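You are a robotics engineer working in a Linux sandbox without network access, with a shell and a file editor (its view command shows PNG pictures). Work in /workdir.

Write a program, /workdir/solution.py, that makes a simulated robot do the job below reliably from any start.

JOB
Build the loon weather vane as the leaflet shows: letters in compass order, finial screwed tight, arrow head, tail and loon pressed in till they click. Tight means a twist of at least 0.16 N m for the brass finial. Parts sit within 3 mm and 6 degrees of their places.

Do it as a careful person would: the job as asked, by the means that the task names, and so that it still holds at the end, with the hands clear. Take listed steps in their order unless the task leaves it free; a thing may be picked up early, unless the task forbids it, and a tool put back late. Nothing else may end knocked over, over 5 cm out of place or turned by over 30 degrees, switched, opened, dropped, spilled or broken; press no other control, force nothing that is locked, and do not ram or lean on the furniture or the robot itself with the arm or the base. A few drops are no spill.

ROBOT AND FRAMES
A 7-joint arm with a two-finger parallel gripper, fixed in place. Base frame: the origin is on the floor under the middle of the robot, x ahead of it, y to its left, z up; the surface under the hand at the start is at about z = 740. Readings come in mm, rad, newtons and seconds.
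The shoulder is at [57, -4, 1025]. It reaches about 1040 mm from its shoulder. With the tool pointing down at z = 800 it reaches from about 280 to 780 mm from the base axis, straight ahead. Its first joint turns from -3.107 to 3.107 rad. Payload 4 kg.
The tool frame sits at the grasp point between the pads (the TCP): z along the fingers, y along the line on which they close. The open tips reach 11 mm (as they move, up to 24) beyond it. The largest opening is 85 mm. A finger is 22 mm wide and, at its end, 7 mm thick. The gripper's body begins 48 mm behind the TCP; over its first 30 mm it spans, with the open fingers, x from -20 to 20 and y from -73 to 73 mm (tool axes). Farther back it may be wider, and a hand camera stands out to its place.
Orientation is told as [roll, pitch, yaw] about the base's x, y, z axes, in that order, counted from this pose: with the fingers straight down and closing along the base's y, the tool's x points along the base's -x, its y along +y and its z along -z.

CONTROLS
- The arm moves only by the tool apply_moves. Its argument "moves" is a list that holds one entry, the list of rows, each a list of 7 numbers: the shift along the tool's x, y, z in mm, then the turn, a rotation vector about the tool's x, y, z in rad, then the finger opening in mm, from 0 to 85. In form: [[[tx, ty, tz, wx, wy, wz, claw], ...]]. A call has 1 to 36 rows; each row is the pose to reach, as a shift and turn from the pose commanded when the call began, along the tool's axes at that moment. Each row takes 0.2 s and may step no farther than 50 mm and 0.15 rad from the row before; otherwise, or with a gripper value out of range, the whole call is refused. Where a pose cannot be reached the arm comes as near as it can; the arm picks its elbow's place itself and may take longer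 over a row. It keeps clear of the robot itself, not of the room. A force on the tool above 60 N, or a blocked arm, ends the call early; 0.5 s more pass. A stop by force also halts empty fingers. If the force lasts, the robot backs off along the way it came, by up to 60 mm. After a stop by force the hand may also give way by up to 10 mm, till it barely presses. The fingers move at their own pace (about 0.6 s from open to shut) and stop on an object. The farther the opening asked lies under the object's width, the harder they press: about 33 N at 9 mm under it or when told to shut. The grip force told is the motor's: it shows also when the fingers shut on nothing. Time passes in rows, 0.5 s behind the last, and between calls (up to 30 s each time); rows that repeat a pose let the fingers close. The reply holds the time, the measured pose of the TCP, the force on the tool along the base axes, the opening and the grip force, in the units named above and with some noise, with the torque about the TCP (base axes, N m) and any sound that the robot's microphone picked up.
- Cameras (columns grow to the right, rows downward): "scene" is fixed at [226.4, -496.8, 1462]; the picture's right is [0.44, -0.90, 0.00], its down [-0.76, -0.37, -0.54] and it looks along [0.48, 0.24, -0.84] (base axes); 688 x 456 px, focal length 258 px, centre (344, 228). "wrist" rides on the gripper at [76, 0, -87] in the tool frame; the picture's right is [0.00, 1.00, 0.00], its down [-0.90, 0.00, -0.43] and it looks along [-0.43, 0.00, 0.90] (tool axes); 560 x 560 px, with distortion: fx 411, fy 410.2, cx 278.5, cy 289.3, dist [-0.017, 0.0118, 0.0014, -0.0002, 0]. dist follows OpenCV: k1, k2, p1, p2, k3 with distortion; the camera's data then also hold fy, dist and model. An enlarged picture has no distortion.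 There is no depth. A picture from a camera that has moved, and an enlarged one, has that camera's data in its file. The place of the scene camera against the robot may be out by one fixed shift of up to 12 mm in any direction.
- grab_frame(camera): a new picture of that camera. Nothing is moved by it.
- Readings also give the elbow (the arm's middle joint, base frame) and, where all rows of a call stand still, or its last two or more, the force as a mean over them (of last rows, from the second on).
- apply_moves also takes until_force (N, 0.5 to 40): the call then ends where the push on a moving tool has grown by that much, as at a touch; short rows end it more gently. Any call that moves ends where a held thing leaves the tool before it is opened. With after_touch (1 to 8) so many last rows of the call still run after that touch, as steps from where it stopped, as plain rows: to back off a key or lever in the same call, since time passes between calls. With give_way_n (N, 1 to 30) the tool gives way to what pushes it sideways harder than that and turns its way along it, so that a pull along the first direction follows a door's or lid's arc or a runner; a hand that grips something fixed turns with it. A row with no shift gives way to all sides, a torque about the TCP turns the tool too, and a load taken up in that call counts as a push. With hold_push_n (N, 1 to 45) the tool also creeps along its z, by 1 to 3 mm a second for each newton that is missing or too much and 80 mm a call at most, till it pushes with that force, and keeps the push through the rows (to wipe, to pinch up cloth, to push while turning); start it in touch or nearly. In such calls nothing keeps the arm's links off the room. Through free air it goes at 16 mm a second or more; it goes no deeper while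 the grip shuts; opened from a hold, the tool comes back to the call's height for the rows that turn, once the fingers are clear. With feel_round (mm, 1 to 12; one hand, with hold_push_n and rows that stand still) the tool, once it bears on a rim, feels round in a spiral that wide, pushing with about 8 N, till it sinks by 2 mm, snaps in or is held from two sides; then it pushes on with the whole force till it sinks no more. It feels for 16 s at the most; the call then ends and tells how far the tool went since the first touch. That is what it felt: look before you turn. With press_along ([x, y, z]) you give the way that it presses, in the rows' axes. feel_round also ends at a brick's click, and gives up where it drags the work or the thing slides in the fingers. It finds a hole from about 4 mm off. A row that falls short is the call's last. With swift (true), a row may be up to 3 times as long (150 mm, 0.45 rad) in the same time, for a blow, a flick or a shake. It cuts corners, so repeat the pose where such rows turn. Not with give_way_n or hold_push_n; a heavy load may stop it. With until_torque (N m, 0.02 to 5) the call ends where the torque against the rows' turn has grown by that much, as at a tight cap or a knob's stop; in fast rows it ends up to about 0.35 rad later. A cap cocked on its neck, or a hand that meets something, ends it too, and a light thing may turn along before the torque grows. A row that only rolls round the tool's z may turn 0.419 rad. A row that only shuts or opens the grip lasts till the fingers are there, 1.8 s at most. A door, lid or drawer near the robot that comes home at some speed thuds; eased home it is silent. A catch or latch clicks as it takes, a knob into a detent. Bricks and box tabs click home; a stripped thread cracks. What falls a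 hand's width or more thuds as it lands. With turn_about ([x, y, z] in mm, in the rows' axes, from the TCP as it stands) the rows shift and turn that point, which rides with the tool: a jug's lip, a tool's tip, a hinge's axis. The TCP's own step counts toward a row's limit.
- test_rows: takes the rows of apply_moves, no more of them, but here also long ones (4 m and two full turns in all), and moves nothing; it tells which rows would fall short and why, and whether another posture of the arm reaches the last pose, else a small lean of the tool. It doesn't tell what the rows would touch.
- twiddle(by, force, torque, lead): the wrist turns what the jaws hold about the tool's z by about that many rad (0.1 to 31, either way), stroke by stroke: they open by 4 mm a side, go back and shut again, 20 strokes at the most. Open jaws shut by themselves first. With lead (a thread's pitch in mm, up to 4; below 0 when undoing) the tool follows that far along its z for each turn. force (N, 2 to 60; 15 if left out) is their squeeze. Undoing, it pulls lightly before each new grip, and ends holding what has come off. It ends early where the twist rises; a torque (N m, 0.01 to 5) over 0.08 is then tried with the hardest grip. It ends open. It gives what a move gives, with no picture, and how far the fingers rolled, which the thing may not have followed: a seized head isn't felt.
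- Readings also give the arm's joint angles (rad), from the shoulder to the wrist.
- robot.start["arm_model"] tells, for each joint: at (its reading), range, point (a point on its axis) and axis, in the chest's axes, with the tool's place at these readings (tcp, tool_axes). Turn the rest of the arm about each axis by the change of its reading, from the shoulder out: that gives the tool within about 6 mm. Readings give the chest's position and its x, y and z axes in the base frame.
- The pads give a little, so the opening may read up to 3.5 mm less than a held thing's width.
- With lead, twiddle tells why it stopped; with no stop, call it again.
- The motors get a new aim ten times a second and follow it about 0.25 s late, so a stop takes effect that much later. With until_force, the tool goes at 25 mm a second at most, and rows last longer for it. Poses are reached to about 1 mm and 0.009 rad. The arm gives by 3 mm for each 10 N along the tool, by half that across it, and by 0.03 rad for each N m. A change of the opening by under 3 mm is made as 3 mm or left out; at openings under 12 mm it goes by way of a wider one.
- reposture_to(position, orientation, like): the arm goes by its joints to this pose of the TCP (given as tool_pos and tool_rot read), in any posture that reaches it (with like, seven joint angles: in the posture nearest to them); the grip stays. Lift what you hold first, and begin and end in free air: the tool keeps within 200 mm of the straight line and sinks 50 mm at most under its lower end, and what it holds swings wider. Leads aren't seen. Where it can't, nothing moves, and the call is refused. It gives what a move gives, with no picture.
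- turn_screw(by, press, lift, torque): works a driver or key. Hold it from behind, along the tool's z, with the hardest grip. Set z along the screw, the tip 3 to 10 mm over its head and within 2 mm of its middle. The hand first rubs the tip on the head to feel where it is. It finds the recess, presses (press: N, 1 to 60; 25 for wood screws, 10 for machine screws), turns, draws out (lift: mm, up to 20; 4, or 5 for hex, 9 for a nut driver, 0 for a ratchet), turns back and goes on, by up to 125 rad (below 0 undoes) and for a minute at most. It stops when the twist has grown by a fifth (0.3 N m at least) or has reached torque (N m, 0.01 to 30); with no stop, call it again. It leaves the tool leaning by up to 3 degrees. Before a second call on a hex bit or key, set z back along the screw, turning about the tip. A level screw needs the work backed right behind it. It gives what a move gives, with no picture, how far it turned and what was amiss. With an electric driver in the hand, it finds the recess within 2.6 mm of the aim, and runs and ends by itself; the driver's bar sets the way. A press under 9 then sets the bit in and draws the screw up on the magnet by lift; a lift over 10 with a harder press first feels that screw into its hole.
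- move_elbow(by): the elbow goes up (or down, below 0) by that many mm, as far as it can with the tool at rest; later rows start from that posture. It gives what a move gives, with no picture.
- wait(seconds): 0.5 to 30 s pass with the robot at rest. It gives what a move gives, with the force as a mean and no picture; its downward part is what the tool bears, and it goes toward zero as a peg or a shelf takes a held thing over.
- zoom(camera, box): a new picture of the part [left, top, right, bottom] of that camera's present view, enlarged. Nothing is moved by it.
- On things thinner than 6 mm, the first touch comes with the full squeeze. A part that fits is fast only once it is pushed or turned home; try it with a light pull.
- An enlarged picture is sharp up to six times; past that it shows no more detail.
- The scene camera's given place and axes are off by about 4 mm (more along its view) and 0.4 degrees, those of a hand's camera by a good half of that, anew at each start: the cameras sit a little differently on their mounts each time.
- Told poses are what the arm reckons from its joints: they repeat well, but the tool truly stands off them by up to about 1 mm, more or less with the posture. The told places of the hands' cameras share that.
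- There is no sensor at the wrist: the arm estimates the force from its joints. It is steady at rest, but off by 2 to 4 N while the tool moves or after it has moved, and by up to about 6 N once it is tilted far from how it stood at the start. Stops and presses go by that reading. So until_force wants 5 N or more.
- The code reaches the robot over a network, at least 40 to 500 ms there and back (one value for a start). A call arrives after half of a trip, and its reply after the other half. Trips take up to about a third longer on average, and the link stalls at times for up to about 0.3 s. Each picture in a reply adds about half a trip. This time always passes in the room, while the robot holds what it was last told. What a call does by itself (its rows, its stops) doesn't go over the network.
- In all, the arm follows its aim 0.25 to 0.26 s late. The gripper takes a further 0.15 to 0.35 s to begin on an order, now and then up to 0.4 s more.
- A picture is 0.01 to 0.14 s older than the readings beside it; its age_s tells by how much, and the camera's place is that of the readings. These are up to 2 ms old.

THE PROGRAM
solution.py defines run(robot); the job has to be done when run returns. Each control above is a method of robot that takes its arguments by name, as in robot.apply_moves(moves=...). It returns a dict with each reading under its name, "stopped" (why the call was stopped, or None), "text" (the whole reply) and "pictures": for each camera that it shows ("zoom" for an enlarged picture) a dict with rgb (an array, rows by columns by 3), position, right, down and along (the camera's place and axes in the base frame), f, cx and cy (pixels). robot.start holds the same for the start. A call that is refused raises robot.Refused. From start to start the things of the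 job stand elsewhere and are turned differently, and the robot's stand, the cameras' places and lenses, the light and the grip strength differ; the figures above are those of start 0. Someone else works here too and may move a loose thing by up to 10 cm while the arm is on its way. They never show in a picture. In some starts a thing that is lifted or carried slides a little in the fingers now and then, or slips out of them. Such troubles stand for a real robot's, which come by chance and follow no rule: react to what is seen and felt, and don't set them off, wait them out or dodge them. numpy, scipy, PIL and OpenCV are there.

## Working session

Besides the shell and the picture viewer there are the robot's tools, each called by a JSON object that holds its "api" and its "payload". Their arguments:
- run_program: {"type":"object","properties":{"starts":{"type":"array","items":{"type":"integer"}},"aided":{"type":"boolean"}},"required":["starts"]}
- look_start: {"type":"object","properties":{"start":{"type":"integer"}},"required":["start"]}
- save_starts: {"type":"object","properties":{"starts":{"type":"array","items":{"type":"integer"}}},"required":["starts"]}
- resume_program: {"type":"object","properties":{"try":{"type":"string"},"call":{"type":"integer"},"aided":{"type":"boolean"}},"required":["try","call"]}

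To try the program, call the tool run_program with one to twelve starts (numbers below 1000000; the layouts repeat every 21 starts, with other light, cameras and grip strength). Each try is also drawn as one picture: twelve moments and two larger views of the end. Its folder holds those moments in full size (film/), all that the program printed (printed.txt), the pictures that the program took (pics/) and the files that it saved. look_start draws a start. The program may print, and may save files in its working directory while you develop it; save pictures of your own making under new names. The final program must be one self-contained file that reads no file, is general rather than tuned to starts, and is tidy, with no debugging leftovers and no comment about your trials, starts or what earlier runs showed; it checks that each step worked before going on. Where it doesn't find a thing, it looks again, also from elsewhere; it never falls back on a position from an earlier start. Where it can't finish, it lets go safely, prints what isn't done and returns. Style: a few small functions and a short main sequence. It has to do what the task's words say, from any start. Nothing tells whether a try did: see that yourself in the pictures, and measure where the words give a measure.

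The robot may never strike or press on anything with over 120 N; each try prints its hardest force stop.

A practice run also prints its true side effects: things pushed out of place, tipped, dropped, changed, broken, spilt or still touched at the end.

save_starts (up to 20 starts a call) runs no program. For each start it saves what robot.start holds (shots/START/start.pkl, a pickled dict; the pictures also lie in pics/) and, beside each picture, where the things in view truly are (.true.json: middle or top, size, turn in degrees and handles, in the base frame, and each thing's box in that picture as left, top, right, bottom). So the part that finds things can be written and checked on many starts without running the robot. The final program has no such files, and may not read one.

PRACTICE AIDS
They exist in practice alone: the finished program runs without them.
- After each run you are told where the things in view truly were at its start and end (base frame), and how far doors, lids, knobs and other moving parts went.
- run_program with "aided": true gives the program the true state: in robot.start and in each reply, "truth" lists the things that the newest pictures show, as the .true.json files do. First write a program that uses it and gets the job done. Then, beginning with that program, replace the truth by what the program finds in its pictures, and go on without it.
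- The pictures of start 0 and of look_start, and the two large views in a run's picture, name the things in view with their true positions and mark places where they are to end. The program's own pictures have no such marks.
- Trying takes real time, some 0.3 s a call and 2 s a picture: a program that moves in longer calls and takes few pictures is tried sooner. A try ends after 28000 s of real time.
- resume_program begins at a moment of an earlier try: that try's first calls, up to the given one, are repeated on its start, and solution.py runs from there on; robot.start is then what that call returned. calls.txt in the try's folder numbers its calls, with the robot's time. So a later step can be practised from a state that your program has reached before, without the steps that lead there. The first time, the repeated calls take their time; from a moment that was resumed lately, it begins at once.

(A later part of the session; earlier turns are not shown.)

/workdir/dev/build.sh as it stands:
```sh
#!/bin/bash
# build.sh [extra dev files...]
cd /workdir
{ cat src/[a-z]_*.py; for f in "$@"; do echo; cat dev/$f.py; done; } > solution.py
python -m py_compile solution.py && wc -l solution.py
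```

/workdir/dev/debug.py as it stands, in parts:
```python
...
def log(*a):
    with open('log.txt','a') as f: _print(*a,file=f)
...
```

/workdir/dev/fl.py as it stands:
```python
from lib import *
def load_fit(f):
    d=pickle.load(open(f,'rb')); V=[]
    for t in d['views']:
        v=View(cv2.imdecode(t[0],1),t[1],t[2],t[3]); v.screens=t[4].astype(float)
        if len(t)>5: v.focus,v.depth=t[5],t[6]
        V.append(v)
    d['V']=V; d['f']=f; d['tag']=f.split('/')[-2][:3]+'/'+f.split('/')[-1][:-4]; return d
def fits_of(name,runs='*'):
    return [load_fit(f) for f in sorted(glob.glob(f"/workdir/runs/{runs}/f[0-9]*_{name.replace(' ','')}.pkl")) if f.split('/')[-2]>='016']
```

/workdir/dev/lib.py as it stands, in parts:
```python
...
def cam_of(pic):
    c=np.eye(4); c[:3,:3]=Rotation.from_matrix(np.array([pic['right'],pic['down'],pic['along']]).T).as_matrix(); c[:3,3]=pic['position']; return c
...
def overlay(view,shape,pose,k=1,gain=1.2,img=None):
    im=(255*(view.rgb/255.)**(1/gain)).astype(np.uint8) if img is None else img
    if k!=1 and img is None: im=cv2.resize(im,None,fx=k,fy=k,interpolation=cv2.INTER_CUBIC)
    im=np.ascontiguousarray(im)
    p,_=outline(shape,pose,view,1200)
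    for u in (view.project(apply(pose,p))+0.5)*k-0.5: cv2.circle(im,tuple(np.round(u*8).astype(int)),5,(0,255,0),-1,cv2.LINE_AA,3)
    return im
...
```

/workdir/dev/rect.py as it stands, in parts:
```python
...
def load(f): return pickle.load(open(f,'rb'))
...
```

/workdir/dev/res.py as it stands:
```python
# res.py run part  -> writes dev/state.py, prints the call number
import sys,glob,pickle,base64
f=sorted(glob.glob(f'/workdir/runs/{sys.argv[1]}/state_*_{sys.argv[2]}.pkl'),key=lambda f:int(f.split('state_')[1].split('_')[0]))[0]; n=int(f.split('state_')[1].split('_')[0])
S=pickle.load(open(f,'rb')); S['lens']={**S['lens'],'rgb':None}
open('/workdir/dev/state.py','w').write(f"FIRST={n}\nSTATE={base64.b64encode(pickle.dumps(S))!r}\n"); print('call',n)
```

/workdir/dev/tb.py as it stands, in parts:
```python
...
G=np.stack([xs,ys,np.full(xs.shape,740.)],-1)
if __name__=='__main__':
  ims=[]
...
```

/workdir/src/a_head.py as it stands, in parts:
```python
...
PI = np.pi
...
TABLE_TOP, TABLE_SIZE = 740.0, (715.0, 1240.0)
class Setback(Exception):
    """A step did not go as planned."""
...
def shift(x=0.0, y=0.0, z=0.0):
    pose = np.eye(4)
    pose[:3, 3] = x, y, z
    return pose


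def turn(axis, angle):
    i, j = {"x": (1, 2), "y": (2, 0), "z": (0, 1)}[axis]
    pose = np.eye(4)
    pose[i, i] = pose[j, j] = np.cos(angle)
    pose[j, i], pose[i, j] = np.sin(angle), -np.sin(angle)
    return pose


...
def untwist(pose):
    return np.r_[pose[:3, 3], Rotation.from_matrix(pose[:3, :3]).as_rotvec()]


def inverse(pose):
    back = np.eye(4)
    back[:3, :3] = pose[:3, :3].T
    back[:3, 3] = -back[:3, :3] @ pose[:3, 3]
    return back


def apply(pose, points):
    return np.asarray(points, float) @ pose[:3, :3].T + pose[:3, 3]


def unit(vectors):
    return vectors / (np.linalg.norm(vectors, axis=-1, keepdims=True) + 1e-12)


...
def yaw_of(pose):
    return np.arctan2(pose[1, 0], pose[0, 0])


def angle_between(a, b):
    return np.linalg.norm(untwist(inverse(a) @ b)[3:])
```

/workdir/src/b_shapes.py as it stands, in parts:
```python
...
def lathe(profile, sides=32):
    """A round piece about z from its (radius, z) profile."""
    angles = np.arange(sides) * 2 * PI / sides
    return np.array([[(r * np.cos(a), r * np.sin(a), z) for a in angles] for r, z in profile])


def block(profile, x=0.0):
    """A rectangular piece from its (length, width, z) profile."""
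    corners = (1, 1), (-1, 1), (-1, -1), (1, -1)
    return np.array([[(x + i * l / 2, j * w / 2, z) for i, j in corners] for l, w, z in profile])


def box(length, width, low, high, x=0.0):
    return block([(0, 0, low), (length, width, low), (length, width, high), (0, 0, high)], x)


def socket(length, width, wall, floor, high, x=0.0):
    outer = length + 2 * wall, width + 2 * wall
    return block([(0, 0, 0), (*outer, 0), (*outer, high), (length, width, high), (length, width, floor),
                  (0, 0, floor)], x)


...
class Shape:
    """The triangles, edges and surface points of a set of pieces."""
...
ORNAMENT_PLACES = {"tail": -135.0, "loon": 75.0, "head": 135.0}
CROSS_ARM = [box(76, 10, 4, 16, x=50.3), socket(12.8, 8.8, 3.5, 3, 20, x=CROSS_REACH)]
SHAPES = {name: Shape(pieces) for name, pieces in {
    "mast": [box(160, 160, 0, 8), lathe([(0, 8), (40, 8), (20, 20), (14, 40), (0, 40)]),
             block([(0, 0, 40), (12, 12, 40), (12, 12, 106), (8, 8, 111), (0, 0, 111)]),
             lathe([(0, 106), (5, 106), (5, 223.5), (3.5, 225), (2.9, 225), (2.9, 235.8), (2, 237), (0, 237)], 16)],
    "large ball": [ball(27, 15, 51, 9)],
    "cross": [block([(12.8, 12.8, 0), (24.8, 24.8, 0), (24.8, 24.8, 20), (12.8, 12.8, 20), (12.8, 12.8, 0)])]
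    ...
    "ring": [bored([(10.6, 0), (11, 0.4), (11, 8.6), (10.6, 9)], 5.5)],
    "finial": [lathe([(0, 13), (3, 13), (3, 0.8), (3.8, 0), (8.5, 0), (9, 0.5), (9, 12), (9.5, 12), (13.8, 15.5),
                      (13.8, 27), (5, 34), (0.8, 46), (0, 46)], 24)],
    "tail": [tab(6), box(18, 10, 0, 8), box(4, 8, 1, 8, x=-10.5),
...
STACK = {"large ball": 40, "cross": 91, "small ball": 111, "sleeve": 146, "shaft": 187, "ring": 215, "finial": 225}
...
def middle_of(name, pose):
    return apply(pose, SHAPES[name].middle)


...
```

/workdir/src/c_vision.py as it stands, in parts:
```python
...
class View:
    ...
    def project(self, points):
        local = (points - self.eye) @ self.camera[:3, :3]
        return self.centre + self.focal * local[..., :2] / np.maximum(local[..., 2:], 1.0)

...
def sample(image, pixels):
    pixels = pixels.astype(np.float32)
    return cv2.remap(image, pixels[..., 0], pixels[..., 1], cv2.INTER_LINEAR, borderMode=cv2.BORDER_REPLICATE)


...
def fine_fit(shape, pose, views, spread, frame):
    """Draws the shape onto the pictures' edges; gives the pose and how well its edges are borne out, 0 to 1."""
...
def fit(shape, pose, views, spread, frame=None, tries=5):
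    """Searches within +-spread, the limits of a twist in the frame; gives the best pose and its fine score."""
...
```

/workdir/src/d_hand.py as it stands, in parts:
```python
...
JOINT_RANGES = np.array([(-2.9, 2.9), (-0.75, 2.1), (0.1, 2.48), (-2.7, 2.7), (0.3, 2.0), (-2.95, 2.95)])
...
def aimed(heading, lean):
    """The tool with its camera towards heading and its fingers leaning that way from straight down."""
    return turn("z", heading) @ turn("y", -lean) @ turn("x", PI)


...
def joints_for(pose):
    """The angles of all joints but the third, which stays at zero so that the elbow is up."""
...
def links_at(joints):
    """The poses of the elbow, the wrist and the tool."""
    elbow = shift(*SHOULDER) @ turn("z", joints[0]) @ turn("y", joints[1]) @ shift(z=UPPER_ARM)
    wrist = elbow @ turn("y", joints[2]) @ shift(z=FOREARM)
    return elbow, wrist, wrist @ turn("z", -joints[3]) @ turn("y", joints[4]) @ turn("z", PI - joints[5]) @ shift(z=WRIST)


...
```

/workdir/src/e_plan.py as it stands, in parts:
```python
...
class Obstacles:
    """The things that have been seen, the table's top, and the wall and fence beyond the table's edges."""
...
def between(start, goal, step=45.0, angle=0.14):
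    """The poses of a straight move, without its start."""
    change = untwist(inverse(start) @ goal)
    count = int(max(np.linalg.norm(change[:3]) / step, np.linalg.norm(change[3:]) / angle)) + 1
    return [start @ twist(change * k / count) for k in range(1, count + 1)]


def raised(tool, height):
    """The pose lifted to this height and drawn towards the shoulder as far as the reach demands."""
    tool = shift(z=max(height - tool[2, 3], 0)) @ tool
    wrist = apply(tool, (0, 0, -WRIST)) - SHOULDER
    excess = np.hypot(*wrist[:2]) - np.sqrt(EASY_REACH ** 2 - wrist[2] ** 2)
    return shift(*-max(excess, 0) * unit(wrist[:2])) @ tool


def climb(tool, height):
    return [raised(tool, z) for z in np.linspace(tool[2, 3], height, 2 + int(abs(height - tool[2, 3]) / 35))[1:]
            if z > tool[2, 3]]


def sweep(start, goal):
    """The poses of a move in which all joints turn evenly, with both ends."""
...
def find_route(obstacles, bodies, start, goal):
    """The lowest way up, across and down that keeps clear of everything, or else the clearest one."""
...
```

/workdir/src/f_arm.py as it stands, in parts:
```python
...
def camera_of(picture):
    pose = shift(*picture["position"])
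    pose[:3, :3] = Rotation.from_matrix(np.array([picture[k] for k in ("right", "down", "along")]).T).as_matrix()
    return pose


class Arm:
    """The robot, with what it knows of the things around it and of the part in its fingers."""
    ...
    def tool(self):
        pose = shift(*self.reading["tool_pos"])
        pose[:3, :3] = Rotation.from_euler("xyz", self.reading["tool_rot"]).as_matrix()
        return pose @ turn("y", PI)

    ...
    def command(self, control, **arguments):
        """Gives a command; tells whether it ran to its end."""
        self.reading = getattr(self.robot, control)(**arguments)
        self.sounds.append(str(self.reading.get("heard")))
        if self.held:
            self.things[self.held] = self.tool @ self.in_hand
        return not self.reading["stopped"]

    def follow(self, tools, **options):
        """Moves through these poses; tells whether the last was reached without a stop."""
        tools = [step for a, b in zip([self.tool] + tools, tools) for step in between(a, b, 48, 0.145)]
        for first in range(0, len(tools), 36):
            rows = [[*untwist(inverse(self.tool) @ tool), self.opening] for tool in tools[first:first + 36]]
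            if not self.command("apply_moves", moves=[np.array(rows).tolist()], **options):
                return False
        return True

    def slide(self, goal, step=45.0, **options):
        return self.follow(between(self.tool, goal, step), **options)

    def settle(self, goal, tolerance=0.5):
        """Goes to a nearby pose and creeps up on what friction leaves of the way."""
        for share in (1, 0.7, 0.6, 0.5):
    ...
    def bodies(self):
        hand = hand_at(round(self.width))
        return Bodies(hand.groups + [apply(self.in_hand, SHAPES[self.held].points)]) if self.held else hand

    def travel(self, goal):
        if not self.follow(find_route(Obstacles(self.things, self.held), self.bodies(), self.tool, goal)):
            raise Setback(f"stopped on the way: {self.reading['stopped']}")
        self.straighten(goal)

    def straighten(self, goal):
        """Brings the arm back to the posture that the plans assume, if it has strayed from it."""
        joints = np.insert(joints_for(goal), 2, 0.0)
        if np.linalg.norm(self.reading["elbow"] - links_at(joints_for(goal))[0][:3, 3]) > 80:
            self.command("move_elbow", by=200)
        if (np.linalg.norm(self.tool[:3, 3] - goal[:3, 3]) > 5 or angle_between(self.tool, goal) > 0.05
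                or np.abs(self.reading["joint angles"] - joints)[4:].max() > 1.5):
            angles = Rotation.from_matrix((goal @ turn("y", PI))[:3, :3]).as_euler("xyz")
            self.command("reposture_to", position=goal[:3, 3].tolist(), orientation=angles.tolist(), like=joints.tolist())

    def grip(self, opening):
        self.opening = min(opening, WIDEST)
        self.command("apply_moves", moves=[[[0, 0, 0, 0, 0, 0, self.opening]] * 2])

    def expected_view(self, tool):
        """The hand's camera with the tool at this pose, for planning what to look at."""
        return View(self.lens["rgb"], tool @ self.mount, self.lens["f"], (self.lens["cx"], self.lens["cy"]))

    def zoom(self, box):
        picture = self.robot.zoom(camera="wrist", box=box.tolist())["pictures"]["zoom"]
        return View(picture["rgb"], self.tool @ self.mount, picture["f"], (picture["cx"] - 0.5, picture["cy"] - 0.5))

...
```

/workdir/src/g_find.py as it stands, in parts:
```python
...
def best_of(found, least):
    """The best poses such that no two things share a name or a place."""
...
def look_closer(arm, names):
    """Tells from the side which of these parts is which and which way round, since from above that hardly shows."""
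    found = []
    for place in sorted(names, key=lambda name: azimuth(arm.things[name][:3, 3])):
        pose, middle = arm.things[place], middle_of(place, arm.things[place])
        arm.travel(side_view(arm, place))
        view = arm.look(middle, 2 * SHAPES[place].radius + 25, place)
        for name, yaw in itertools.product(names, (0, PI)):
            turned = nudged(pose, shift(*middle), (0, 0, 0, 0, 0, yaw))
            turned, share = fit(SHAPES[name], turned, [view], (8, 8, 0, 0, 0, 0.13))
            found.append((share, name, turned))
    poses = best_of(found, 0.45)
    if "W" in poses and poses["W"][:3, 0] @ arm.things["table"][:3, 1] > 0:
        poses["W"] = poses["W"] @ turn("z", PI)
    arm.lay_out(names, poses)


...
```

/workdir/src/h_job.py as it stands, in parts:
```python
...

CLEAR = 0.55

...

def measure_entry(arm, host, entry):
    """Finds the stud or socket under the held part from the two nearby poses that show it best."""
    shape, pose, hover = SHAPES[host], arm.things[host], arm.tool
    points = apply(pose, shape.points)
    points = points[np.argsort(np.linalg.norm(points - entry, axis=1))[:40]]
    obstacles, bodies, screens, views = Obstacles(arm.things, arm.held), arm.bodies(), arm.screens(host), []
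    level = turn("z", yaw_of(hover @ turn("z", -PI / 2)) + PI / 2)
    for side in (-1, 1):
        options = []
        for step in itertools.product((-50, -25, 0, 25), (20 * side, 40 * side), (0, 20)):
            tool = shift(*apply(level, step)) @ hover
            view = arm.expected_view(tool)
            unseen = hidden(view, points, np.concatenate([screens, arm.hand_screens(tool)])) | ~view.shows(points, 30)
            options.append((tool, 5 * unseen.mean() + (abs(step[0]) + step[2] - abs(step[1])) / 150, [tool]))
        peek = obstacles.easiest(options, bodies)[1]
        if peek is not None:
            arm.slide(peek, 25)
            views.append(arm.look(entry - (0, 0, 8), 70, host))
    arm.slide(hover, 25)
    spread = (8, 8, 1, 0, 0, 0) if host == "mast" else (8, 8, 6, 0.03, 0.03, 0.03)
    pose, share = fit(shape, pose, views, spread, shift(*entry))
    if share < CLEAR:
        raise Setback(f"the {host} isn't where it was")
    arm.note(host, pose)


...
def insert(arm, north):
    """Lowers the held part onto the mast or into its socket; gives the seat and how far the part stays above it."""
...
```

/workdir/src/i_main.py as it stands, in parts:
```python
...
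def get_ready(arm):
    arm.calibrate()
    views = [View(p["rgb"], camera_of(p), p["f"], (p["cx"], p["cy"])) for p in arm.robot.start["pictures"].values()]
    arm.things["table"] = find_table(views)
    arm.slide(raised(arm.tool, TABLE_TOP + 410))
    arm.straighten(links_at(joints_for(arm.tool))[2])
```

View /workdir/v/a.png

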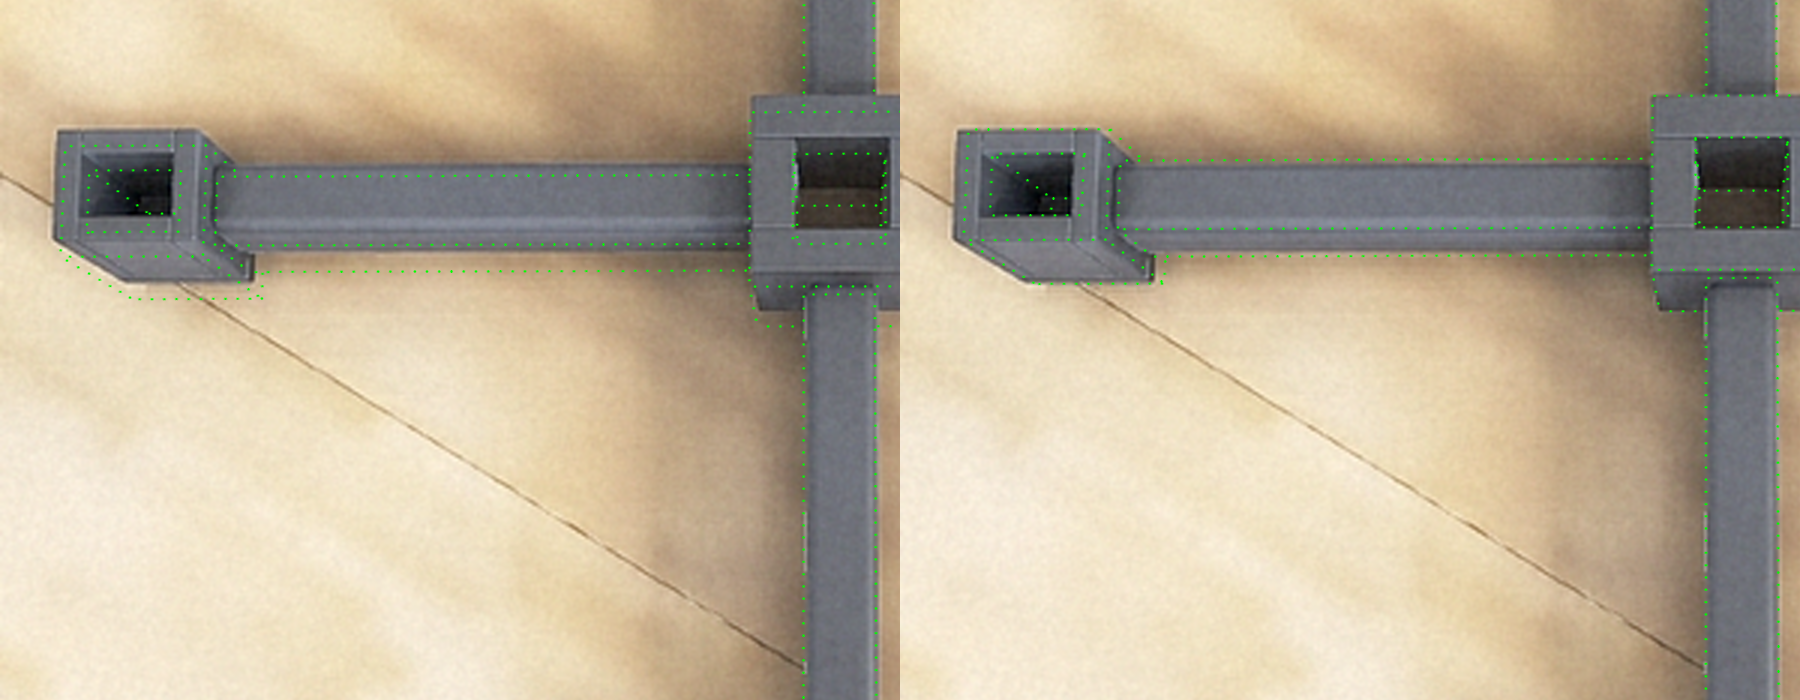

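```bash
cd /workdir/dev; cat > t5.py <<'EOF'
from fl import *
import json
R='/workdir/runs/017_start2'
J=[(f,json.load(open(f))) for f in sorted(glob.glob(R+'/pics/*_zoom.json'))]
ref=None
for f in sorted(glob.glob(R+'/f0*.pkl')):
    d=load_fit(f)
    for v in d['V']:
        c=[j for g,j in J if abs(j['f']-v.focal)<0.06 and abs(j['cx']-.5-v.centre[0])<0.06 and abs(j['cy']-.5-v.centre[1])<0.06]
        if not c: continue
        j=min(c,key=lambda j:np.linalg.norm(j['position']-v.eye))
        e=untwist(inverse(cam_of(j))@v.camera)
        if d['tag'].endswith('f008_W'): ref=e
        d.setdefault('e',[]).append(e)
    if 'e' in d: print(d['tag'],*[f'{e[:3].round(1)} {(1000*e[3:]).round(1)}' for e in d['e']])
EOF
python t5.py | head -40
```

```text
017/f001_cross [-1.5 -2.  -4.2] [ 3.8 -3.2  0.2]
017/f002_cross [-1.9 -2.4 -5.5] [ 5.4 -3.2 -0.1]
017/f003_cross [-1.4 -1.  -2.1] [-0.6 -1.1  0.7]
017/f004_mast [-0.7 -1.4 -1.7] [-0.9 -0.8  1.5] [-0.5 -1.2 -1.7] [-0.4 -3.4 -0.2]
017/f005_cross [-0.2 -1.2 -2.4] [-0.1 -2.3 -0.1]
017/f006_cross [-0.6 -1.4 -1.8] [-1.7 -1.2 -0.3]
017/f007_cross [-0.7 -1.2 -1.7] [-1.7 -2.1 -0.2]
017/f008_W [-0.7 -1.  -2.9] [-1.2 -1.1 -0.2]
017/f009_W [-1.  -1.2 -2.1] [-1.6 -0.9  1.1]
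017/f010_W [-0.7 -1.2 -2. ] [-1.4 -0.8  0.5]
017/f011_cross [-1.5 -0.7 -1.5] [-0.6 -1.  -0.5] [-1.  -0.8 -2.4] [-0.1 -2.7  0.9]
017/f012_W [-1.3 -0.9 -1.5] [-0.5 -1.6  1.2]
017/f013_W [-1.5 -0.7 -2. ] [-1.6 -0.8  2.8]
017/f014_W [-1.6 -0.6 -1.9] [-0.3 -1.1 -0.8]
017/f015_S [-0.8 -1.  -2.1] [-0.9 -1.8 -1. ]
017/f016_S [-0.8 -1.2 -2.1] [-1.3 -1.3 -0.3]
017/f017_S [-1.2 -1.3 -2.2] [-1.7 -1.6  0.4]
017/f018_cross [-1.1 -1.2 -2.5] [-1.7 -0.4  0.3] [-0.4 -1.5 -1.9] [-1.1 -4.3 -1.8]
017/f019_S [-1.3 -1.3 -2.4] [-1.6 -1.9 -0.8]
017/f020_S [-0.4 -1.3 -1.9] [-1.2 -2.   0.7]
017/f021_S [-0.7 -1.3 -2. ] [-1.7 -2.3  0.9]
017/f022_E [-1.   0.4 -1.5] [-1.6 -1.8 -0.9]
017/f023_E [-0.7  0.2 -1.4] [ 1.4 -2.3 -1.1]
017/f024_E [-0.9  0.2 -1.7] [-0.1 -4.1  0. ]
017/f025_cross [-0.2 -0.4 -1.8] [-0.4 -1.9 -0.2] [ 0.3 -0.7 -1.8] [-1.  -4.6 -2. ]
017/f026_E [-0.5 -0.4 -1.9] [ 0.1 -1.3 -0.6]
017/f027_E [-0.1 -0.3 -1.7] [-1.5 -3.9 -1.3]
017/f028_E [-0.3 -0.2 -1.7] [-0.8 -2.5  0.8]
017/f029_N [-0.7  0.1 -1.5] [-0.  -3.1  0.5]
017/f030_N [-1.2  0.4 -1.4] [-0.8 -3.  -1. ]
017/f031_N [-0.6 -0.1 -1.3] [-0.2 -3.5  0.3]
017/f032_cross [-1.1 -0.1 -0.9] [-0.3 -0.6  0.5] [-0.2  0.4 -1.2] [ 0.7 -0.7  0.3]
017/f033_N [-1.1 -0.1 -1. ] [-0.  -1.   0.5]
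017/f034_N [-1.   0.4 -1.3] [ 1.3 -2.  -0.5]
017/f035_N [-0.6  0.5 -1.6] [ 1.4 -2.  -0.5]
017/f036_smallball [-0.5 -1.4 -1.6] [-1.6 -2.7 -0.9]
017/f037_smallball [-0.1 -1.2 -1.9] [-2.3 -2.  -0.6]
017/f038_smallball [-0.4 -1.3 -2. ] [-2.5 -2.7 -0.1]
017/f039_mast [-0.6 -1.2 -2.5] [0.2 0.5 0.8] [ 0.2 -0.8 -1.7] [-2.4 -3.6 -0.4]
017/f040_smallball [-0.3 -0.8 -1.9] [-1.  -2.3  0.9]
```

```bash
cd /workdir; cat > dev/x4.py <<'EOF'
def run(robot):
    arm=Arm(robot); nominal=arm.mount.copy()
    log(untwist(nominal))
    def cam(): return camera_of(robot.zoom(camera='wrist',box=[200,200,300,300])['pictures']['zoom'])@inverse(nominal)
    def show(a,b): e=untwist(inverse(a)@b); return f'{e[:3].round(1)} {(1000*e[3:]).round(1)}'
    arm.slide(raised(arm.tool,1150)); arm.straighten(links_at(joints_for(arm.tool))[2])
    for goal in [shift(450,300,1100)@aimed(0.5,0),shift(450,300,1100)@aimed(3.0,0),shift(450,300,1100)@aimed(-1.7,0),shift(525,608,1000)@aimed(0.55,0.52),shift(540,618,965)@aimed(0.55,0.52),shift(335,500,1050)@aimed(1.57,0),shift(335,500,1010)@aimed(-1.57,0)]:
        arm.follow(sweep(arm.tool,goal)); t0=arm.tool; c0=cam(); arm.command('wait',seconds=0.5); t1=arm.tool; c1=cam(); arm.command('wait',seconds=2); t2=arm.tool; c2=cam()
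        log('t0',show(goal,t0),'c0',show(goal,c0),'\nt1',show(goal,t1),'c1',show(goal,c1),'\nt2',show(goal,t2),'c2',show(goal,c2),np.array(arm.reading['joint angles']),'\n')
        for k in range(3):
            arm.command('apply_moves',moves=[[[0,0,0,0,0,0,85]]]); log('   still',show(goal,arm.tool))
EOF
dev/build.sh debug x4
```

```text
1450 solution.py
```

{"api": "run_program", "payload": {"starts": [2], "aided": true}}

```text
start 2: the program ran to its end; ended at 83 s after 64 calls; force stops 0; side effects: none; picture: runs/018_start2/film.png
truly, at the start (base frame, mm): weather vane mast middle [492.0, 305.0, 858.0], turned 98.0 degrees; large copper ball middle [326.0, 175.0, 765.0], turned 170.0 degrees; compass cross middle [604.0, 656.0, 750.0], turned 32.0 degrees; north letter middle [335.0, 475.0, 780.0], turned -90.0 degrees; east letter middle [335.0, 615.0, 780.0], turned -90.0 degrees; south letter middle [335.0, 405.0, 780.0], turned -90.0 degrees; west letter middle [335.0, 545.0, 781.0], turned -90.0 degrees; small copper ball middle [279.0, 19.0, 758.0], turned 119.0 degrees; long brass sleeve middle [335.0, -12.0, 761.0], turned -80.0 degrees; arrow shaft middle [590.0, 5.0, 754.0], turned 68.0 degrees; white bearing ring middle [358.0, 107.0, 744.0], turned -171.0 degrees; brass finial middle [271.0, 411.0, 754.0], turned 60.0 degrees; arrow head middle [468.0, -66.0, 777.0], turned -82.0 degrees; loon figure middle [452.0, 45.0, 804.0], turned -82.0 degrees; arrow tail middle [436.0, 158.0, 776.0], turned -82.0 degrees; letter holder middle [335.0, 510.0, 752.0], turned -90.0 degrees
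truly, at the end (base frame, mm): weather vane mast middle [492.0, 305.0, 858.0], turned 98.0 degrees; compass cross middle [604.0, 656.0, 750.0], turned 32.0 degrees; north letter middle [335.0, 475.0, 780.0], turned -90.0 degrees; east letter middle [335.0, 615.0, 780.0], turned -90.0 degrees; south letter middle [335.0, 405.0, 780.0], turned -90.0 degrees; west letter middle [335.0, 545.0, 781.0], turned -90.0 degrees; arrow shaft middle [590.0, 5.0, 754.0], turned 68.0 degrees; brass finial middle [271.0, 411.0, 754.0], turned 60.0 degrees; arrow head middle [468.0, -66.0, 777.0], turned -82.0 degrees; loon figure middle [452.0, 45.0, 804.0], turned -82.0 degrees; letter holder middle [335.0, 510.0, 752.0], turned -90.0 degrees
```

```bash
cd /workdir; cat runs/018_start2/log.txt
```

```text
[ 75.8   -0.8  -87.    -0.35  -0.35   1.54]
t0 [ 0.4  0.6 -0.4] [-2.  -2.   7.4] c0 [-0.3  1.5 -0.3] [-0.9 -2.8  5.8] 
t1 [ 0.2  0.1 -0.5] [-4.  -2.   2.4] c1 [-0.5  1.1 -0.7] [-1.1 -2.   3.4] 
t2 [ 0.2  0.1 -0.4] [-4.  -2.   2.4] c2 [-0.5  1.1 -0.6] [-1.2 -2.1  3.4] [ 1.02  0.47  0.65  1.14 -0.27  1.62  0.06] 

   still [ 0.2  0.1 -0.4] [-4.  -2.   2.4]
   still [ 0.2  0.1 -0.4] [-4.  -2.   2.4]
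   still [ 0.2  0.1 -0.4] [-4.  -2.   2.4]
t0 [ 0.1 -0.2 -0.2] [-2.  -3.  -3.6] c0 [-0.  -0.1 -0.1] [-1.6 -3.4 -6.8] 
t1 [0.2 0.2 0. ] [-2.  -3.  -3.6] c1 [-0.1  0.   0.2] [-1.  -2.8 -4.7] 
t2 [ 0.2  0.1 -0.1] [-2.  -3.  -3.6] c2 [-0.1  0.   0.2] [-1.1 -2.8 -4.8] [ 0.72  0.43  0.11  1.13 -0.04  1.58  2.39] 

   still [ 0.2  0.2 -0.1] [-2.  -3.  -3.6]
   still [ 0.2  0.1 -0.1] [-2.  -3.  -3.6]
   still [ 0.2  0.1 -0.1] [-2.  -3.  -3.6]
t0 [0.2 0.3 0. ] [ 0.  -0.   3.6] c0 [ 1.2  1.  -0.1] [-0.4 -1.2  1.8] 
t1 [ 0.2  0.2 -0.2] [ 0.  -0.  -0.4] c1 [ 1.1  0.9 -0.3] [-0.3 -1.4  0.1] 
t2 [ 0.2  0.2 -0.2] [ 0.  -0.  -0.4] c2 [ 1.1  0.9 -0.3] [-0.3 -1.4  0.1] [ 1.23  0.59  1.16  1.15 -0.54  1.71 -1.93] 

   still [ 0.2  0.2 -0.2] [ 0.  -0.  -0.4]
   still [ 0.2  0.2 -0.2] [ 0.  -0.  -0.4]
   still [ 0.2  0.2 -0.2] [ 0.  -0.  -0.4]
t0 [ 1.3  0.4 -0.5] [-1.2 -2.  -1.4] c0 [-0.1  1.8 -0.1] [ 2.1 -1.9 -0. ] 
t1 [ 0.5  0.3 -0.1] [ 1.3 -2.   1.2] c1 [-0.2  1.8 -0.1] [ 2.8 -1.3  2.1] 
t2 [ 0.5  0.3 -0.1] [ 1.3 -2.   1.2] c2 [-0.2  1.9 -0.1] [ 2.8 -1.3  2.1] [ 1.25  0.88  0.67  0.87 -0.38  1.01 -0.24] 

   still [ 0.5  0.3 -0.1] [ 1.3 -2.   1.2]
   still [ 0.5  0.3 -0.1] [ 1.3 -2.   1.2]
   still [ 0.5  0.3 -0.1] [ 1.3 -2.   1.2]
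t0 [ 2.3 -0.8 -2.6] [4.3 4.  1.2] c0 [-1.   0.9  0.9] [ 1.7 -2.8  1.4] 
t1 [ 0.1 -0.5  0. ] [ 0.8 -1.   2.1] c1 [-0.4  0.9  0.2] [ 3.  -1.4  1.9] 
t2 [ 0.1 -0.5  0. ] [ 0.8 -1.   2.1] c2 [-0.4  0.9  0.2] [ 3.1 -1.4  1.9] [ 1.22  0.95  0.64  0.84 -0.39  0.96 -0.24] 

   still [ 0.1 -0.5  0. ] [ 0.8 -1.   2.1]
   still [ 0.2 -0.5  0.1] [ 0.8 -1.   2.1]
   still [ 0.1 -0.5  0. ] [ 0.8 -1.   2.1]
t0 [-1.  -0.5  0.2] [-2.   2.  -2.6] c0 [-1.8  0.5  0.2] [ 0.5  2.2 -2.3] 
t1 [-0.8 -0.1  0.4] [-2.   2.  -0.6] c1 [-1.6  0.7  0.4] [ 0.7  2.  -1.4] 
t2 [-0.8 -0.1  0.3] [-2.   2.  -0.6] c2 [-1.6  0.7  0.4] [ 0.7  2.1 -1.4] [ 1.23  0.66  0.38  0.93 -0.23  1.58  0.64] 

   still [-0.8 -0.1  0.3] [-2.   2.  -0.6]
   still [-0.8 -0.1  0.3] [-2.   2.  -0.6]
   still [-0.8 -0.1  0.3] [-2.   2.  -0.6]
t0 [-1.1 -0.6 -0.5] [ 3.  -2.  -0.4] c0 [-0.3  0.4 -0.5] [ 3.  -2.8 -2.1] 
t1 [-1.  -0.7 -0.6] [ 2.  -1.  -2.4] c1 [-0.2  0.3 -0.6] [ 2.9 -2.9 -3.6] 
t2 [-1.  -0.7 -0.5] [ 2.  -1.  -4.4] c2 [-0.2  0.3 -0.6] [ 2.9 -2.9 -3.6] [ 1.5   0.8   1.04  1.05 -0.66  1.6  -2.23] 

   still [-1.  -0.7 -0.5] [ 2.  -1.  -4.4]
   still [-1.  -0.7 -0.6] [ 2.  -1.  -2.4]
   still [-1.  -0.7 -0.5] [ 2.  -1.  -4.4]
```

```bash
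cd /workdir/dev; python - <<'EOF'
from fl import *
for n in ('finial','head','tail','loon','cross','shaft'):
    d=fits_of(n)[0]; print(n,d['truth'])
EOF
cat > tune.py <<'EOF'
from fl import *
def tune(make,params,data,free,steps=(0.5,0.25),spread=(1.5,1.5,1.5,.01,.01,.01)):
    """data: list of [pose,[views],spread or None]"""
    def score(p,update=False):
        S=Shape(make(**p)); tot=[]
        for d in data:
            P,q=fine_fit(S,d[0],d[1],np.array(d[2] or spread),shift(*apply(d[0],S.middle))); tot.append(q)
            if update: d[0]=P
        return np.mean(tot)
    score(params,True); best=score(params,True); print('start',round(best,3),flush=True)
    for step in steps:
        for k in free:
            for way in (1,-1):
                moved=False
                while True:
                    p={**params,k:round(params[k]+way*step,2)}; s=score(p)
                    if s>best+0.0007: params,best,moved=p,s,True
                    else: break
                if moved: break
        best=score(params,True); print(step,round(best,3),{k:params[k] for k in free},flush=True)
    return params,Shape(make(**params))
def sheet(S,data,out,cols=4,size=450):
    ims=[cv2.resize(overlay(d[1][0],S,d[0]),(size,size),interpolation=cv2.INTER_AREA) for d in data]; ims+=[ims[0]*0]*(-len(ims)%cols)
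    cv2.imwrite(out,np.concatenate([np.concatenate(ims[i:i+cols],1) for i in range(0,len(ims),cols)])[...,::-1])
EOF
cat > u1.py <<'EOF'
from tune import *
def make(r0,z1,r1,z2,R,z3,r4,z4,rt,H):
    return [lathe([(0, 13), (3, 13), (3, 0.8), (3.8, 0), (r0-.5, 0), (r0, 0.5), (r0, z1), (r1, z1), (R, z2),(R, z3), (r4, z4), (rt, H), (0, H)], 24)]
D=[d for d in fits_of('finial') if d['tag'][4:8] not in('f037',)]
data=[[d['result'],d['V'],None] for d in D]
p=dict(r0=9,z1=12,r1=9.5,z2=15.5,R=13.8,z3=27,r4=5,z4=34,rt=.8,H=46)
p,S=tune(make,p,data,[k for k in p if k!='R'],(1,.5,.25))
for d,e in zip(D,data): print(d['tag'],(apply(e[0],(0,0,p['H']/2))-d['truth']['centre']).round(1))
sheet(S,data[:8],'/workdir/v/a.png')
EOF
cat > u2.py <<'EOF'
from tune import *
def make(bw,b0,b1,sl,sw,wall,hi,ho,H):
    arm=[box(76, bw, b0, b1, x=50.3), socket(sl, sw, wall, 3, H, x=98)]
    return [block([(hi, hi, 0), (ho, ho, 0), (ho, ho, 20), (hi, hi, 20), (hi, hi, 0)])]+[apply(turn("z", k * PI / 2), piece) for k in range(4) for piece in arm]
D=fits_of('cross')
data=[[fit(SHAPES['cross'],d['result'],[v],(2,2,4,0,0,0),shift(*v.focus) if np.isfinite(v.depth) else None)[0],[v],(3,3,3,.01,.01,.01)] for d in D for v in d['V'][:1]]
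p=dict(bw=10,b0=4,b1=16,sl=12.8,sw=8.8,wall=3.5,hi=12.8,ho=24.8,H=20)
p,S=tune(make,p,data,[k for k in p],(.5,.25))
sheet(S,data[-8:],'/workdir/v/b.png')
EOF
(python u1.py > /tmp/a.txt & python u2.py > /tmp/b.txt; wait; cat /tmp/a.txt /tmp/b.txt)
```

```text
finial {'name': 'brass finial', 'centre': [271.0, 411.0, 754.0], 'size': [28.0, 28.0, 46.0], 'yaw': 60.0, 'tilt': 91, 'foot_top_z': [740.0, 768.0]}
head {'name': 'arrow head', 'centre': [468.0, -66.0, 777.0], 'size': [66.0, 10.0, 45.0], 'yaw': -82.0, 'tilt': 2, 'foot_top_z': [753.0, 801.0]}
tail {'name': 'arrow tail', 'centre': [436.0, 158.0, 776.0], 'size': [76.0, 10.0, 50.0], 'yaw': -82.0, 'tilt': 0, 'foot_top_z': [751.0, 801.0]}
loon {'name': 'loon figure', 'centre': [452.0, 45.0, 804.0], 'size': [94.0, 12.0, 65.0], 'yaw': -82.0, 'tilt': 0, 'foot_top_z': [772.0, 837.0]}
cross {'name': 'compass cross', 'centre': [604.0, 656.0, 750.0], 'size': [216.0, 216.0, 20.0], 'yaw': 32.0, 'tilt': 0, 'foot_top_z': [740.0, 760.0]}
shaft {'name': 'arrow shaft', 'centre': [590.0, 5.0, 754.0], 'size': [290.0, 24.0, 28.0], 'yaw': 68.0, 'tilt': 0, 'foot_top_z': [740.0, 768.0]}
start 0.749
1 0.763 {'r0': 9, 'z1': 13, 'r1': 9.5, 'z2': 15.5, 'z3': 27, 'r4': 6, 'z4': 34, 'rt': 0.8, 'H': 47}
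0.5 0.77 {'r0': 9, 'z1': 13.5, 'r1': 9.5, 'z2': 15.5, 'z3': 27, 'r4': 6, 'z4': 34, 'rt': 0.8, 'H': 47.5}
0.25 0.775 {'r0': 9, 'z1': 13.75, 'r1': 9.5, 'z2': 15.5, 'z3': 27, 'r4': 6, 'z4': 33.75, 'rt': 1.05, 'H': 47.5}
016/f036_finial [ 1.9 -0.4 -0.9]
017/f064_finial [-0.  -2.2 -0.6]
017/f065_finial [-0.  -1.9 -0.4]
017/f066_finial [-0.6 -2.  -0.4]
017/f067_finial [ 3.7 -8.  -4.9]
017/f068_finial [-0.5  0.7 -2.5]
017/f069_finial [ 0.2 -1.6 -1.3]
017/f070_finial [-0.  -1.8 -1.5]
017/f071_finial [-0.1 -1.8 -1.6]
start 0.715
0.5 0.764 {'bw': 9.0, 'b0': 3.5, 'b1': 16, 'sl': 12.8, 'sw': 8.8, 'wall': 3.5, 'hi': 12.8, 'ho': 24.8, 'H': 20}
0.25 0.782 {'bw': 9.25, 'b0': 4.25, 'b1': 16, 'sl': 12.8, 'sw': 8.8, 'wall': 3.5, 'hi': 12.8, 'ho': 24.8, 'H': 20}
```

```bash
cd /workdir/dev; cat > t6.py <<'EOF'
from fl import *
def rectify(v,P,u,w,ur,wr,k=12):
    U,Wd=np.meshgrid(np.arange(ur[0],ur[1],1/k),np.arange(wr[1],wr[0],-1/k))
    im=sample(v.rgb,v.project(apply(P,U[...,None]*np.array(u)+Wd[...,None]*np.array(w)))); im=np.ascontiguousarray((255*(im/255.)**.8).astype(np.uint8))
    for a in range(int(np.ceil(ur[0]/5))*5,ur[1],5):
        x=int((a-ur[0])*k); im[::3,x]=(0,0,255); cv2.putText(im,str(a),(x+2,12),0,.4,(255,0,0))
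    for a in range(int(np.ceil(wr[0]/5))*5,wr[1],5):
        y=min(int((wr[1]-a)*k),len(im)-1); im[y,::3]=(0,0,255); cv2.putText(im,str(a),(2,y-2),0,.4,(255,0,0))
    return im
if __name__=='__main__':
    d=load_fit('/workdir/runs/016_start2/f036_finial.pkl'); v=d['V'][0]; P=d['result']
    e=apply(inverse(P),v.eye); print(e); u=unit(np.cross((0,0,1),e))
    a=rectify(v,P,u,(0,0,1),(-20,20),(-6,54))
    d=load_fit('/workdir/runs/016_start2/f042_head.pkl'); v=d['V'][0]; P,q=fit(SHAPES['head'],d['result'],[v],(3,3,1,.01,.06,.1),d['result']); print(q); e=apply(inverse(P),v.eye); print(e)
    b=rectify(v,P@shift(0,4*np.sign(e[1]),0),(1,0,0),(0,0,1),(-15,65),(-40,20))
    cv2.imwrite('/workdir/v/a.png',np.concatenate([a,b],1)[...,::-1])
EOF
python t6.py
```

```text
[190.884 203.253  -3.975]
0.6329475340435439
[-37.978 224.148 151.359]
```

View /workdir/v/a.png

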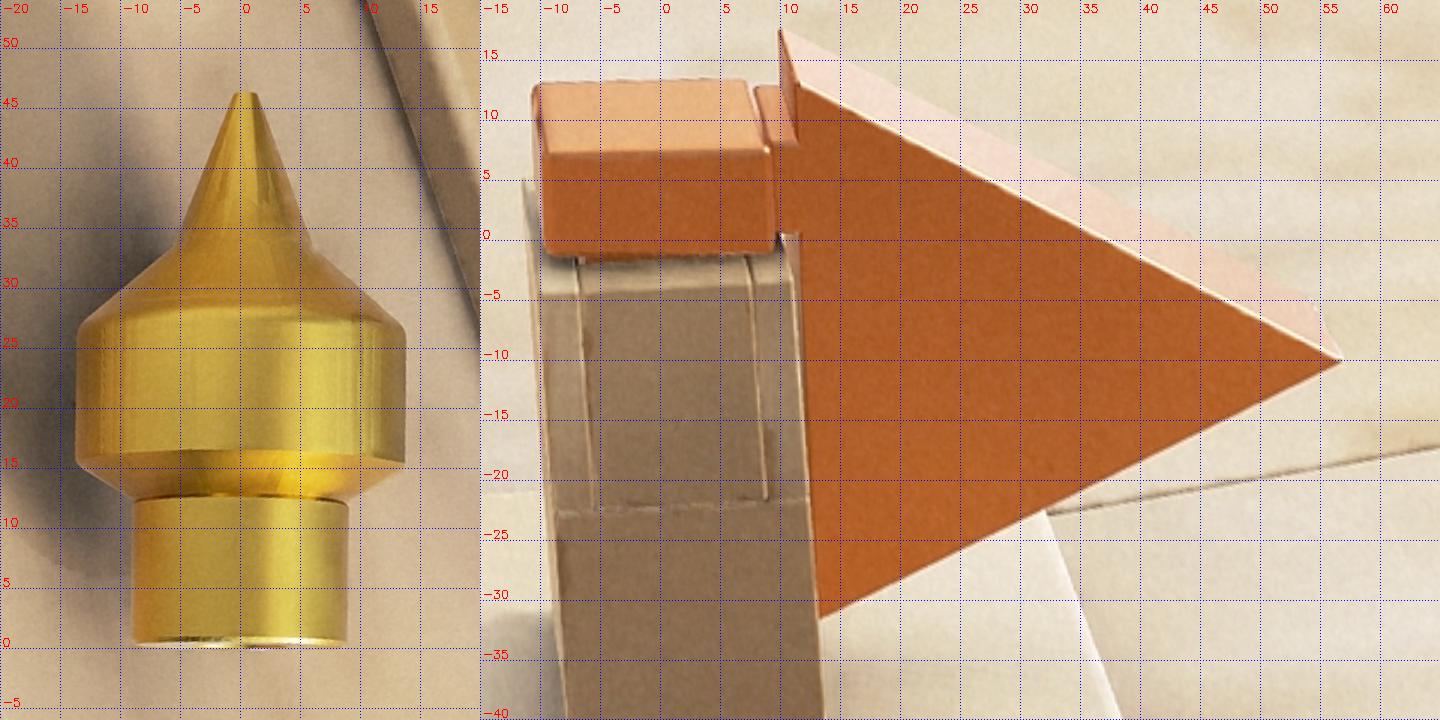

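```bash
cd /workdir; python - <<'EOF'
p='/workdir/src/e_plan.py'; s=open(p).read()
s=s.replace('''    """The pose lifted to this height and drawn towards the shoulder as far as the reach demands."""''','''    """The pose lifted to this height, then drawn in and tilted as far as the reach and the joints demand."""''')
s=s.replace("""    return shift(*-max(excess, 0) * unit(wrist[:2])) @ tool
""","""    joints = joints_for(shift(*-max(excess, 0) * unit(wrist[:2])) @ tool)
    return links_at(np.clip(joints, *JOINT_RANGES.T))[2]
""")
open(p,'w').write(s)
p='/workdir/src/f_arm.py'; s=open(p).read()
a=s.index("    def follow("); b=s.index("    def slide(")
s=s[:a]+'''    def follow(self, tools, **options):
        """Moves through these poses and comes to rest; tells whether the last was reached without a stop."""
        tools = [step for a, b in zip([self.tool] + tools, tools) for step in between(a, b, 48, 0.145)] + tools[-1:] * 3
        for first in range(0, len(tools), 36):
            start, part = tools[first - 1] if first else self.tool, tools[first:first + 36]
            rows = [[*untwist(inverse(start) @ tool), self.opening] for tool in part]
            if not self.command("apply_moves", moves=[np.array(rows).tolist()], **options):
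                self.command("wait", seconds=0.6)
                return False
            if np.linalg.norm(self.tool[:3, 3] - part[-1][:3, 3]) > 12 or angle_between(self.tool, part[-1]) > 0.08:
                return False
        return True

'''+s[b:]
a=s.index("    def travel("); b=s.index("    def grip(")
s=s[:a]+'''    def travel(self, goal):
        arrived = self.follow(find_route(Obstacles(self.things, self.held), self.bodies(), self.tool, goal))
        if not arrived:
            raise Setback("the arm stopped on its way")
        self.raise_elbow()

    def raise_elbow(self):
        if np.linalg.norm(self.reading["elbow"] - links_at(joints_for(self.tool))[0][:3, 3]) > 80:
            self.command("move_elbow", by=200)
            self.command("wait", seconds=0.5)

    def rise(self):
        """Goes up into free air and there takes the posture that the plans assume."""
        self.follow(climb(self.tool, TABLE_TOP + 420))
        self.raise_elbow()
        goal = raised(self.tool, TABLE_TOP + 420)
        joints = np.insert(joints_for(goal), 2, 0.0)
        if np.abs(self.reading["joint angles"] - joints).max() > 1.2 and self.tool[2, 3] > TABLE_TOP + 340:
            angles = Rotation.from_matrix((goal @ turn("y", PI))[:3, :3]).as_euler("xyz")
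            self.command("reposture_to", position=goal[:3, 3].tolist(), orientation=angles.tolist(), like=joints.tolist())

'''+s[b:]
open(p,'w').write(s)
p='/workdir/src/i_main.py'; s=open(p).read()
s=s.replace("""    arm.slide(raised(arm.tool, TABLE_TOP + 410))
    arm.straighten(links_at(joints_for(arm.tool))[2])
""","""    arm.rise()
""")
open(p,'w').write(s)
p='/workdir/src/h_job.py'; s=open(p).read()
s=s.replace("""    spread = (8, 8, 1, 0, 0, 0) if host == "mast" else (8, 8, 6, 0.03, 0.03, 0.03)
    pose, share = fit(shape, pose, views, spread, shift(*entry))
""","""    if host == "mast":
        pose, share = fit(shape, pose, views, (8, 8, 0.9, 0, 0, 0), shift(*entry))
    else:
        pose = levelled(arm.things, host)
        hub = shift(*middle_of(host, pose)) @ turn("z", np.arctan2(*(entry - pose[:3, 3])[1::-1]))
        pose, share = fit(shape, pose, views, (2, 0.9, 0.5, 0.015, 0.045, 0.07), hub)
""")
s=s.replace('''def measure_entry(''','''def levelled(things, name):
    """The pose of the cross or the shaft without the tilt and shift that its play allows."""
    return shift(*apply(things["mast"], (0, 0, STACK[name]))) @ turn("z", yaw_of(things[name]))


def measure_entry(''')
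s=s.replace("CLEAR = 0.55","CLEAR = 0.5")
open(p,'w').write(s)
p='/workdir/src/g_find.py'; s=open(p).read()
s=s.replace("""            turned, share = fit(SHAPES[name], turned, [view], (8, 8, 0, 0, 0, 0.13))
""","""            frame = shift(*middle) @ turn("z", yaw_of(turned))
            turned, share = fit(SHAPES[name], turned, [view], (8, 8, 0, 0, 0.06 * (name == "head"), 0.13), frame, 2)
""")
s=s.replace("poses = best_of(found, 0.45)","poses = best_of(found, 0.4)")
open(p,'w').write(s)
p='/workdir/src/b_shapes.py'; s=open(p).read()
s=s.replace("box(76, 10, 4, 16, x=50.3)","box(76, 9.25, 4.25, 16, x=50.3)").replace("(0.8, 46)","(1, 46)").replace("(13.8, 15.5)","(13.7, 15.5)").replace("(13.8, 27), (5, 34)","(13.7, 27), (5.5, 34)")
open(p,'w').write(s)
EOF
python dev/res.py 017_start2 finial; dev/build.sh state debug x3
```

```text
call 320
1480 solution.py
```

{"api": "resume_program", "payload": {"try": "017_start2", "call": 320, "aided": true}}

```text
start 2: the program crashed; ended at 968 s after 139 calls; force stops 0; side effects: wv head is still touched; picture: runs/019_start2/film.png
truly, at the start (base frame, mm): weather vane mast middle [492.0, 305.0, 858.0], turned 98.0 degrees; large copper ball middle [326.0, 175.0, 765.0], turned 170.0 degrees; compass cross middle [604.0, 656.0, 750.0], turned 32.0 degrees; north letter middle [335.0, 475.0, 780.0], turned -90.0 degrees; east letter middle [335.0, 615.0, 780.0], turned -90.0 degrees; south letter middle [335.0, 405.0, 780.0], turned -90.0 degrees; west letter middle [335.0, 545.0, 781.0], turned -90.0 degrees; small copper ball middle [279.0, 19.0, 758.0], turned 119.0 degrees; long brass sleeve middle [335.0, -12.0, 761.0], turned -80.0 degrees; arrow shaft middle [590.0, 5.0, 754.0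], turned 68.0 degrees; white bearing ring middle [358.0, 107.0, 744.0], turned -171.0 degrees; brass finial middle [271.0, 411.0, 754.0], turned 60.0 degrees; arrow head middle [468.0, -66.0, 777.0], turned -82.0 degrees; loon figure middle [452.0, 45.0, 804.0], turned -82.0 degrees; arrow tail middle [436.0, 158.0, 776.0], turned -82.0 degrees; letter holder middle [335.0, 510.0, 752.0], turned -90.0 degrees
truly, at the end (base frame, mm): weather vane mast middle [492.0, 305.0, 858.0], turned 98.0 degrees; large copper ball middle [492.0, 305.0, 805.0], turned -1.0 degrees; compass cross middle [491.0, 305.0, 841.0], turned 98.0 degrees; north letter middle [506.0, 208.0, 866.0], turned -82.0 degrees; east letter middle [394.0, 291.0, 866.0], turned -172.0 degrees; south letter middle [477.0, 402.0, 866.0], turned -82.0 degrees; west letter middle [588.0, 319.0, 867.0], turned -172.0 degrees; small copper ball middle [492.0, 306.0, 869.0], turned 143.0 degrees; long brass sleeve middle [492.0, 305.0, 907.0], turned -163.0 degrees; arrow shaft middle [492.0, 305.0, 942.0], turned -178.0 degrees; white bearing ring middle [492.0, 305.0, 960.0], turned -34.0 degrees; brass finial middle [492.0, 305.0, 989.0], turned -135.0 degrees; arrow head middle [334.0, 277.0, 965.0], turned -170.0 degrees; loon figure middle [415.0, 302.0, 963.0], turned -177.0 degrees; arrow tail middle [738.0, 440.0, 745.0], turned -132.0 degrees; letter holder middle [335.0, 510.0, 752.0], turned -90.0 degrees
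finial gap 4.481016726996245
tail gap 6.152158689344901
loon gap -1.2365025603788808
Traceback (most recent call last):
  File "solution.py", line 1480, in run
    put_on(arm,name,north)
    ~~~~~~^^^^^^^^^^^^^^^^
  File "solution.py", line 1370, in put_on
    seat, gap = insert(arm, north)
                ~~~~~~^^^^^^^^^^^^
  File "solution.py", line 1345, in insert
    measure_entry(arm, host, apply(seat, (0, 0, depth if host == "mast" else 0)))
    ~~~~~~~~~~~~~^^^^^^^^^^^^^^^^^^^^^^^^^^^^^^^^^^^^^^^^^^^^^^^^^^^^^^^^^^^^^^^^
  File "solution.py", line 1261, in measure_entry
    raise Setback(f"the {host} isn't where it was")
<run_path>.Setback: the shaft isn't where it was
```

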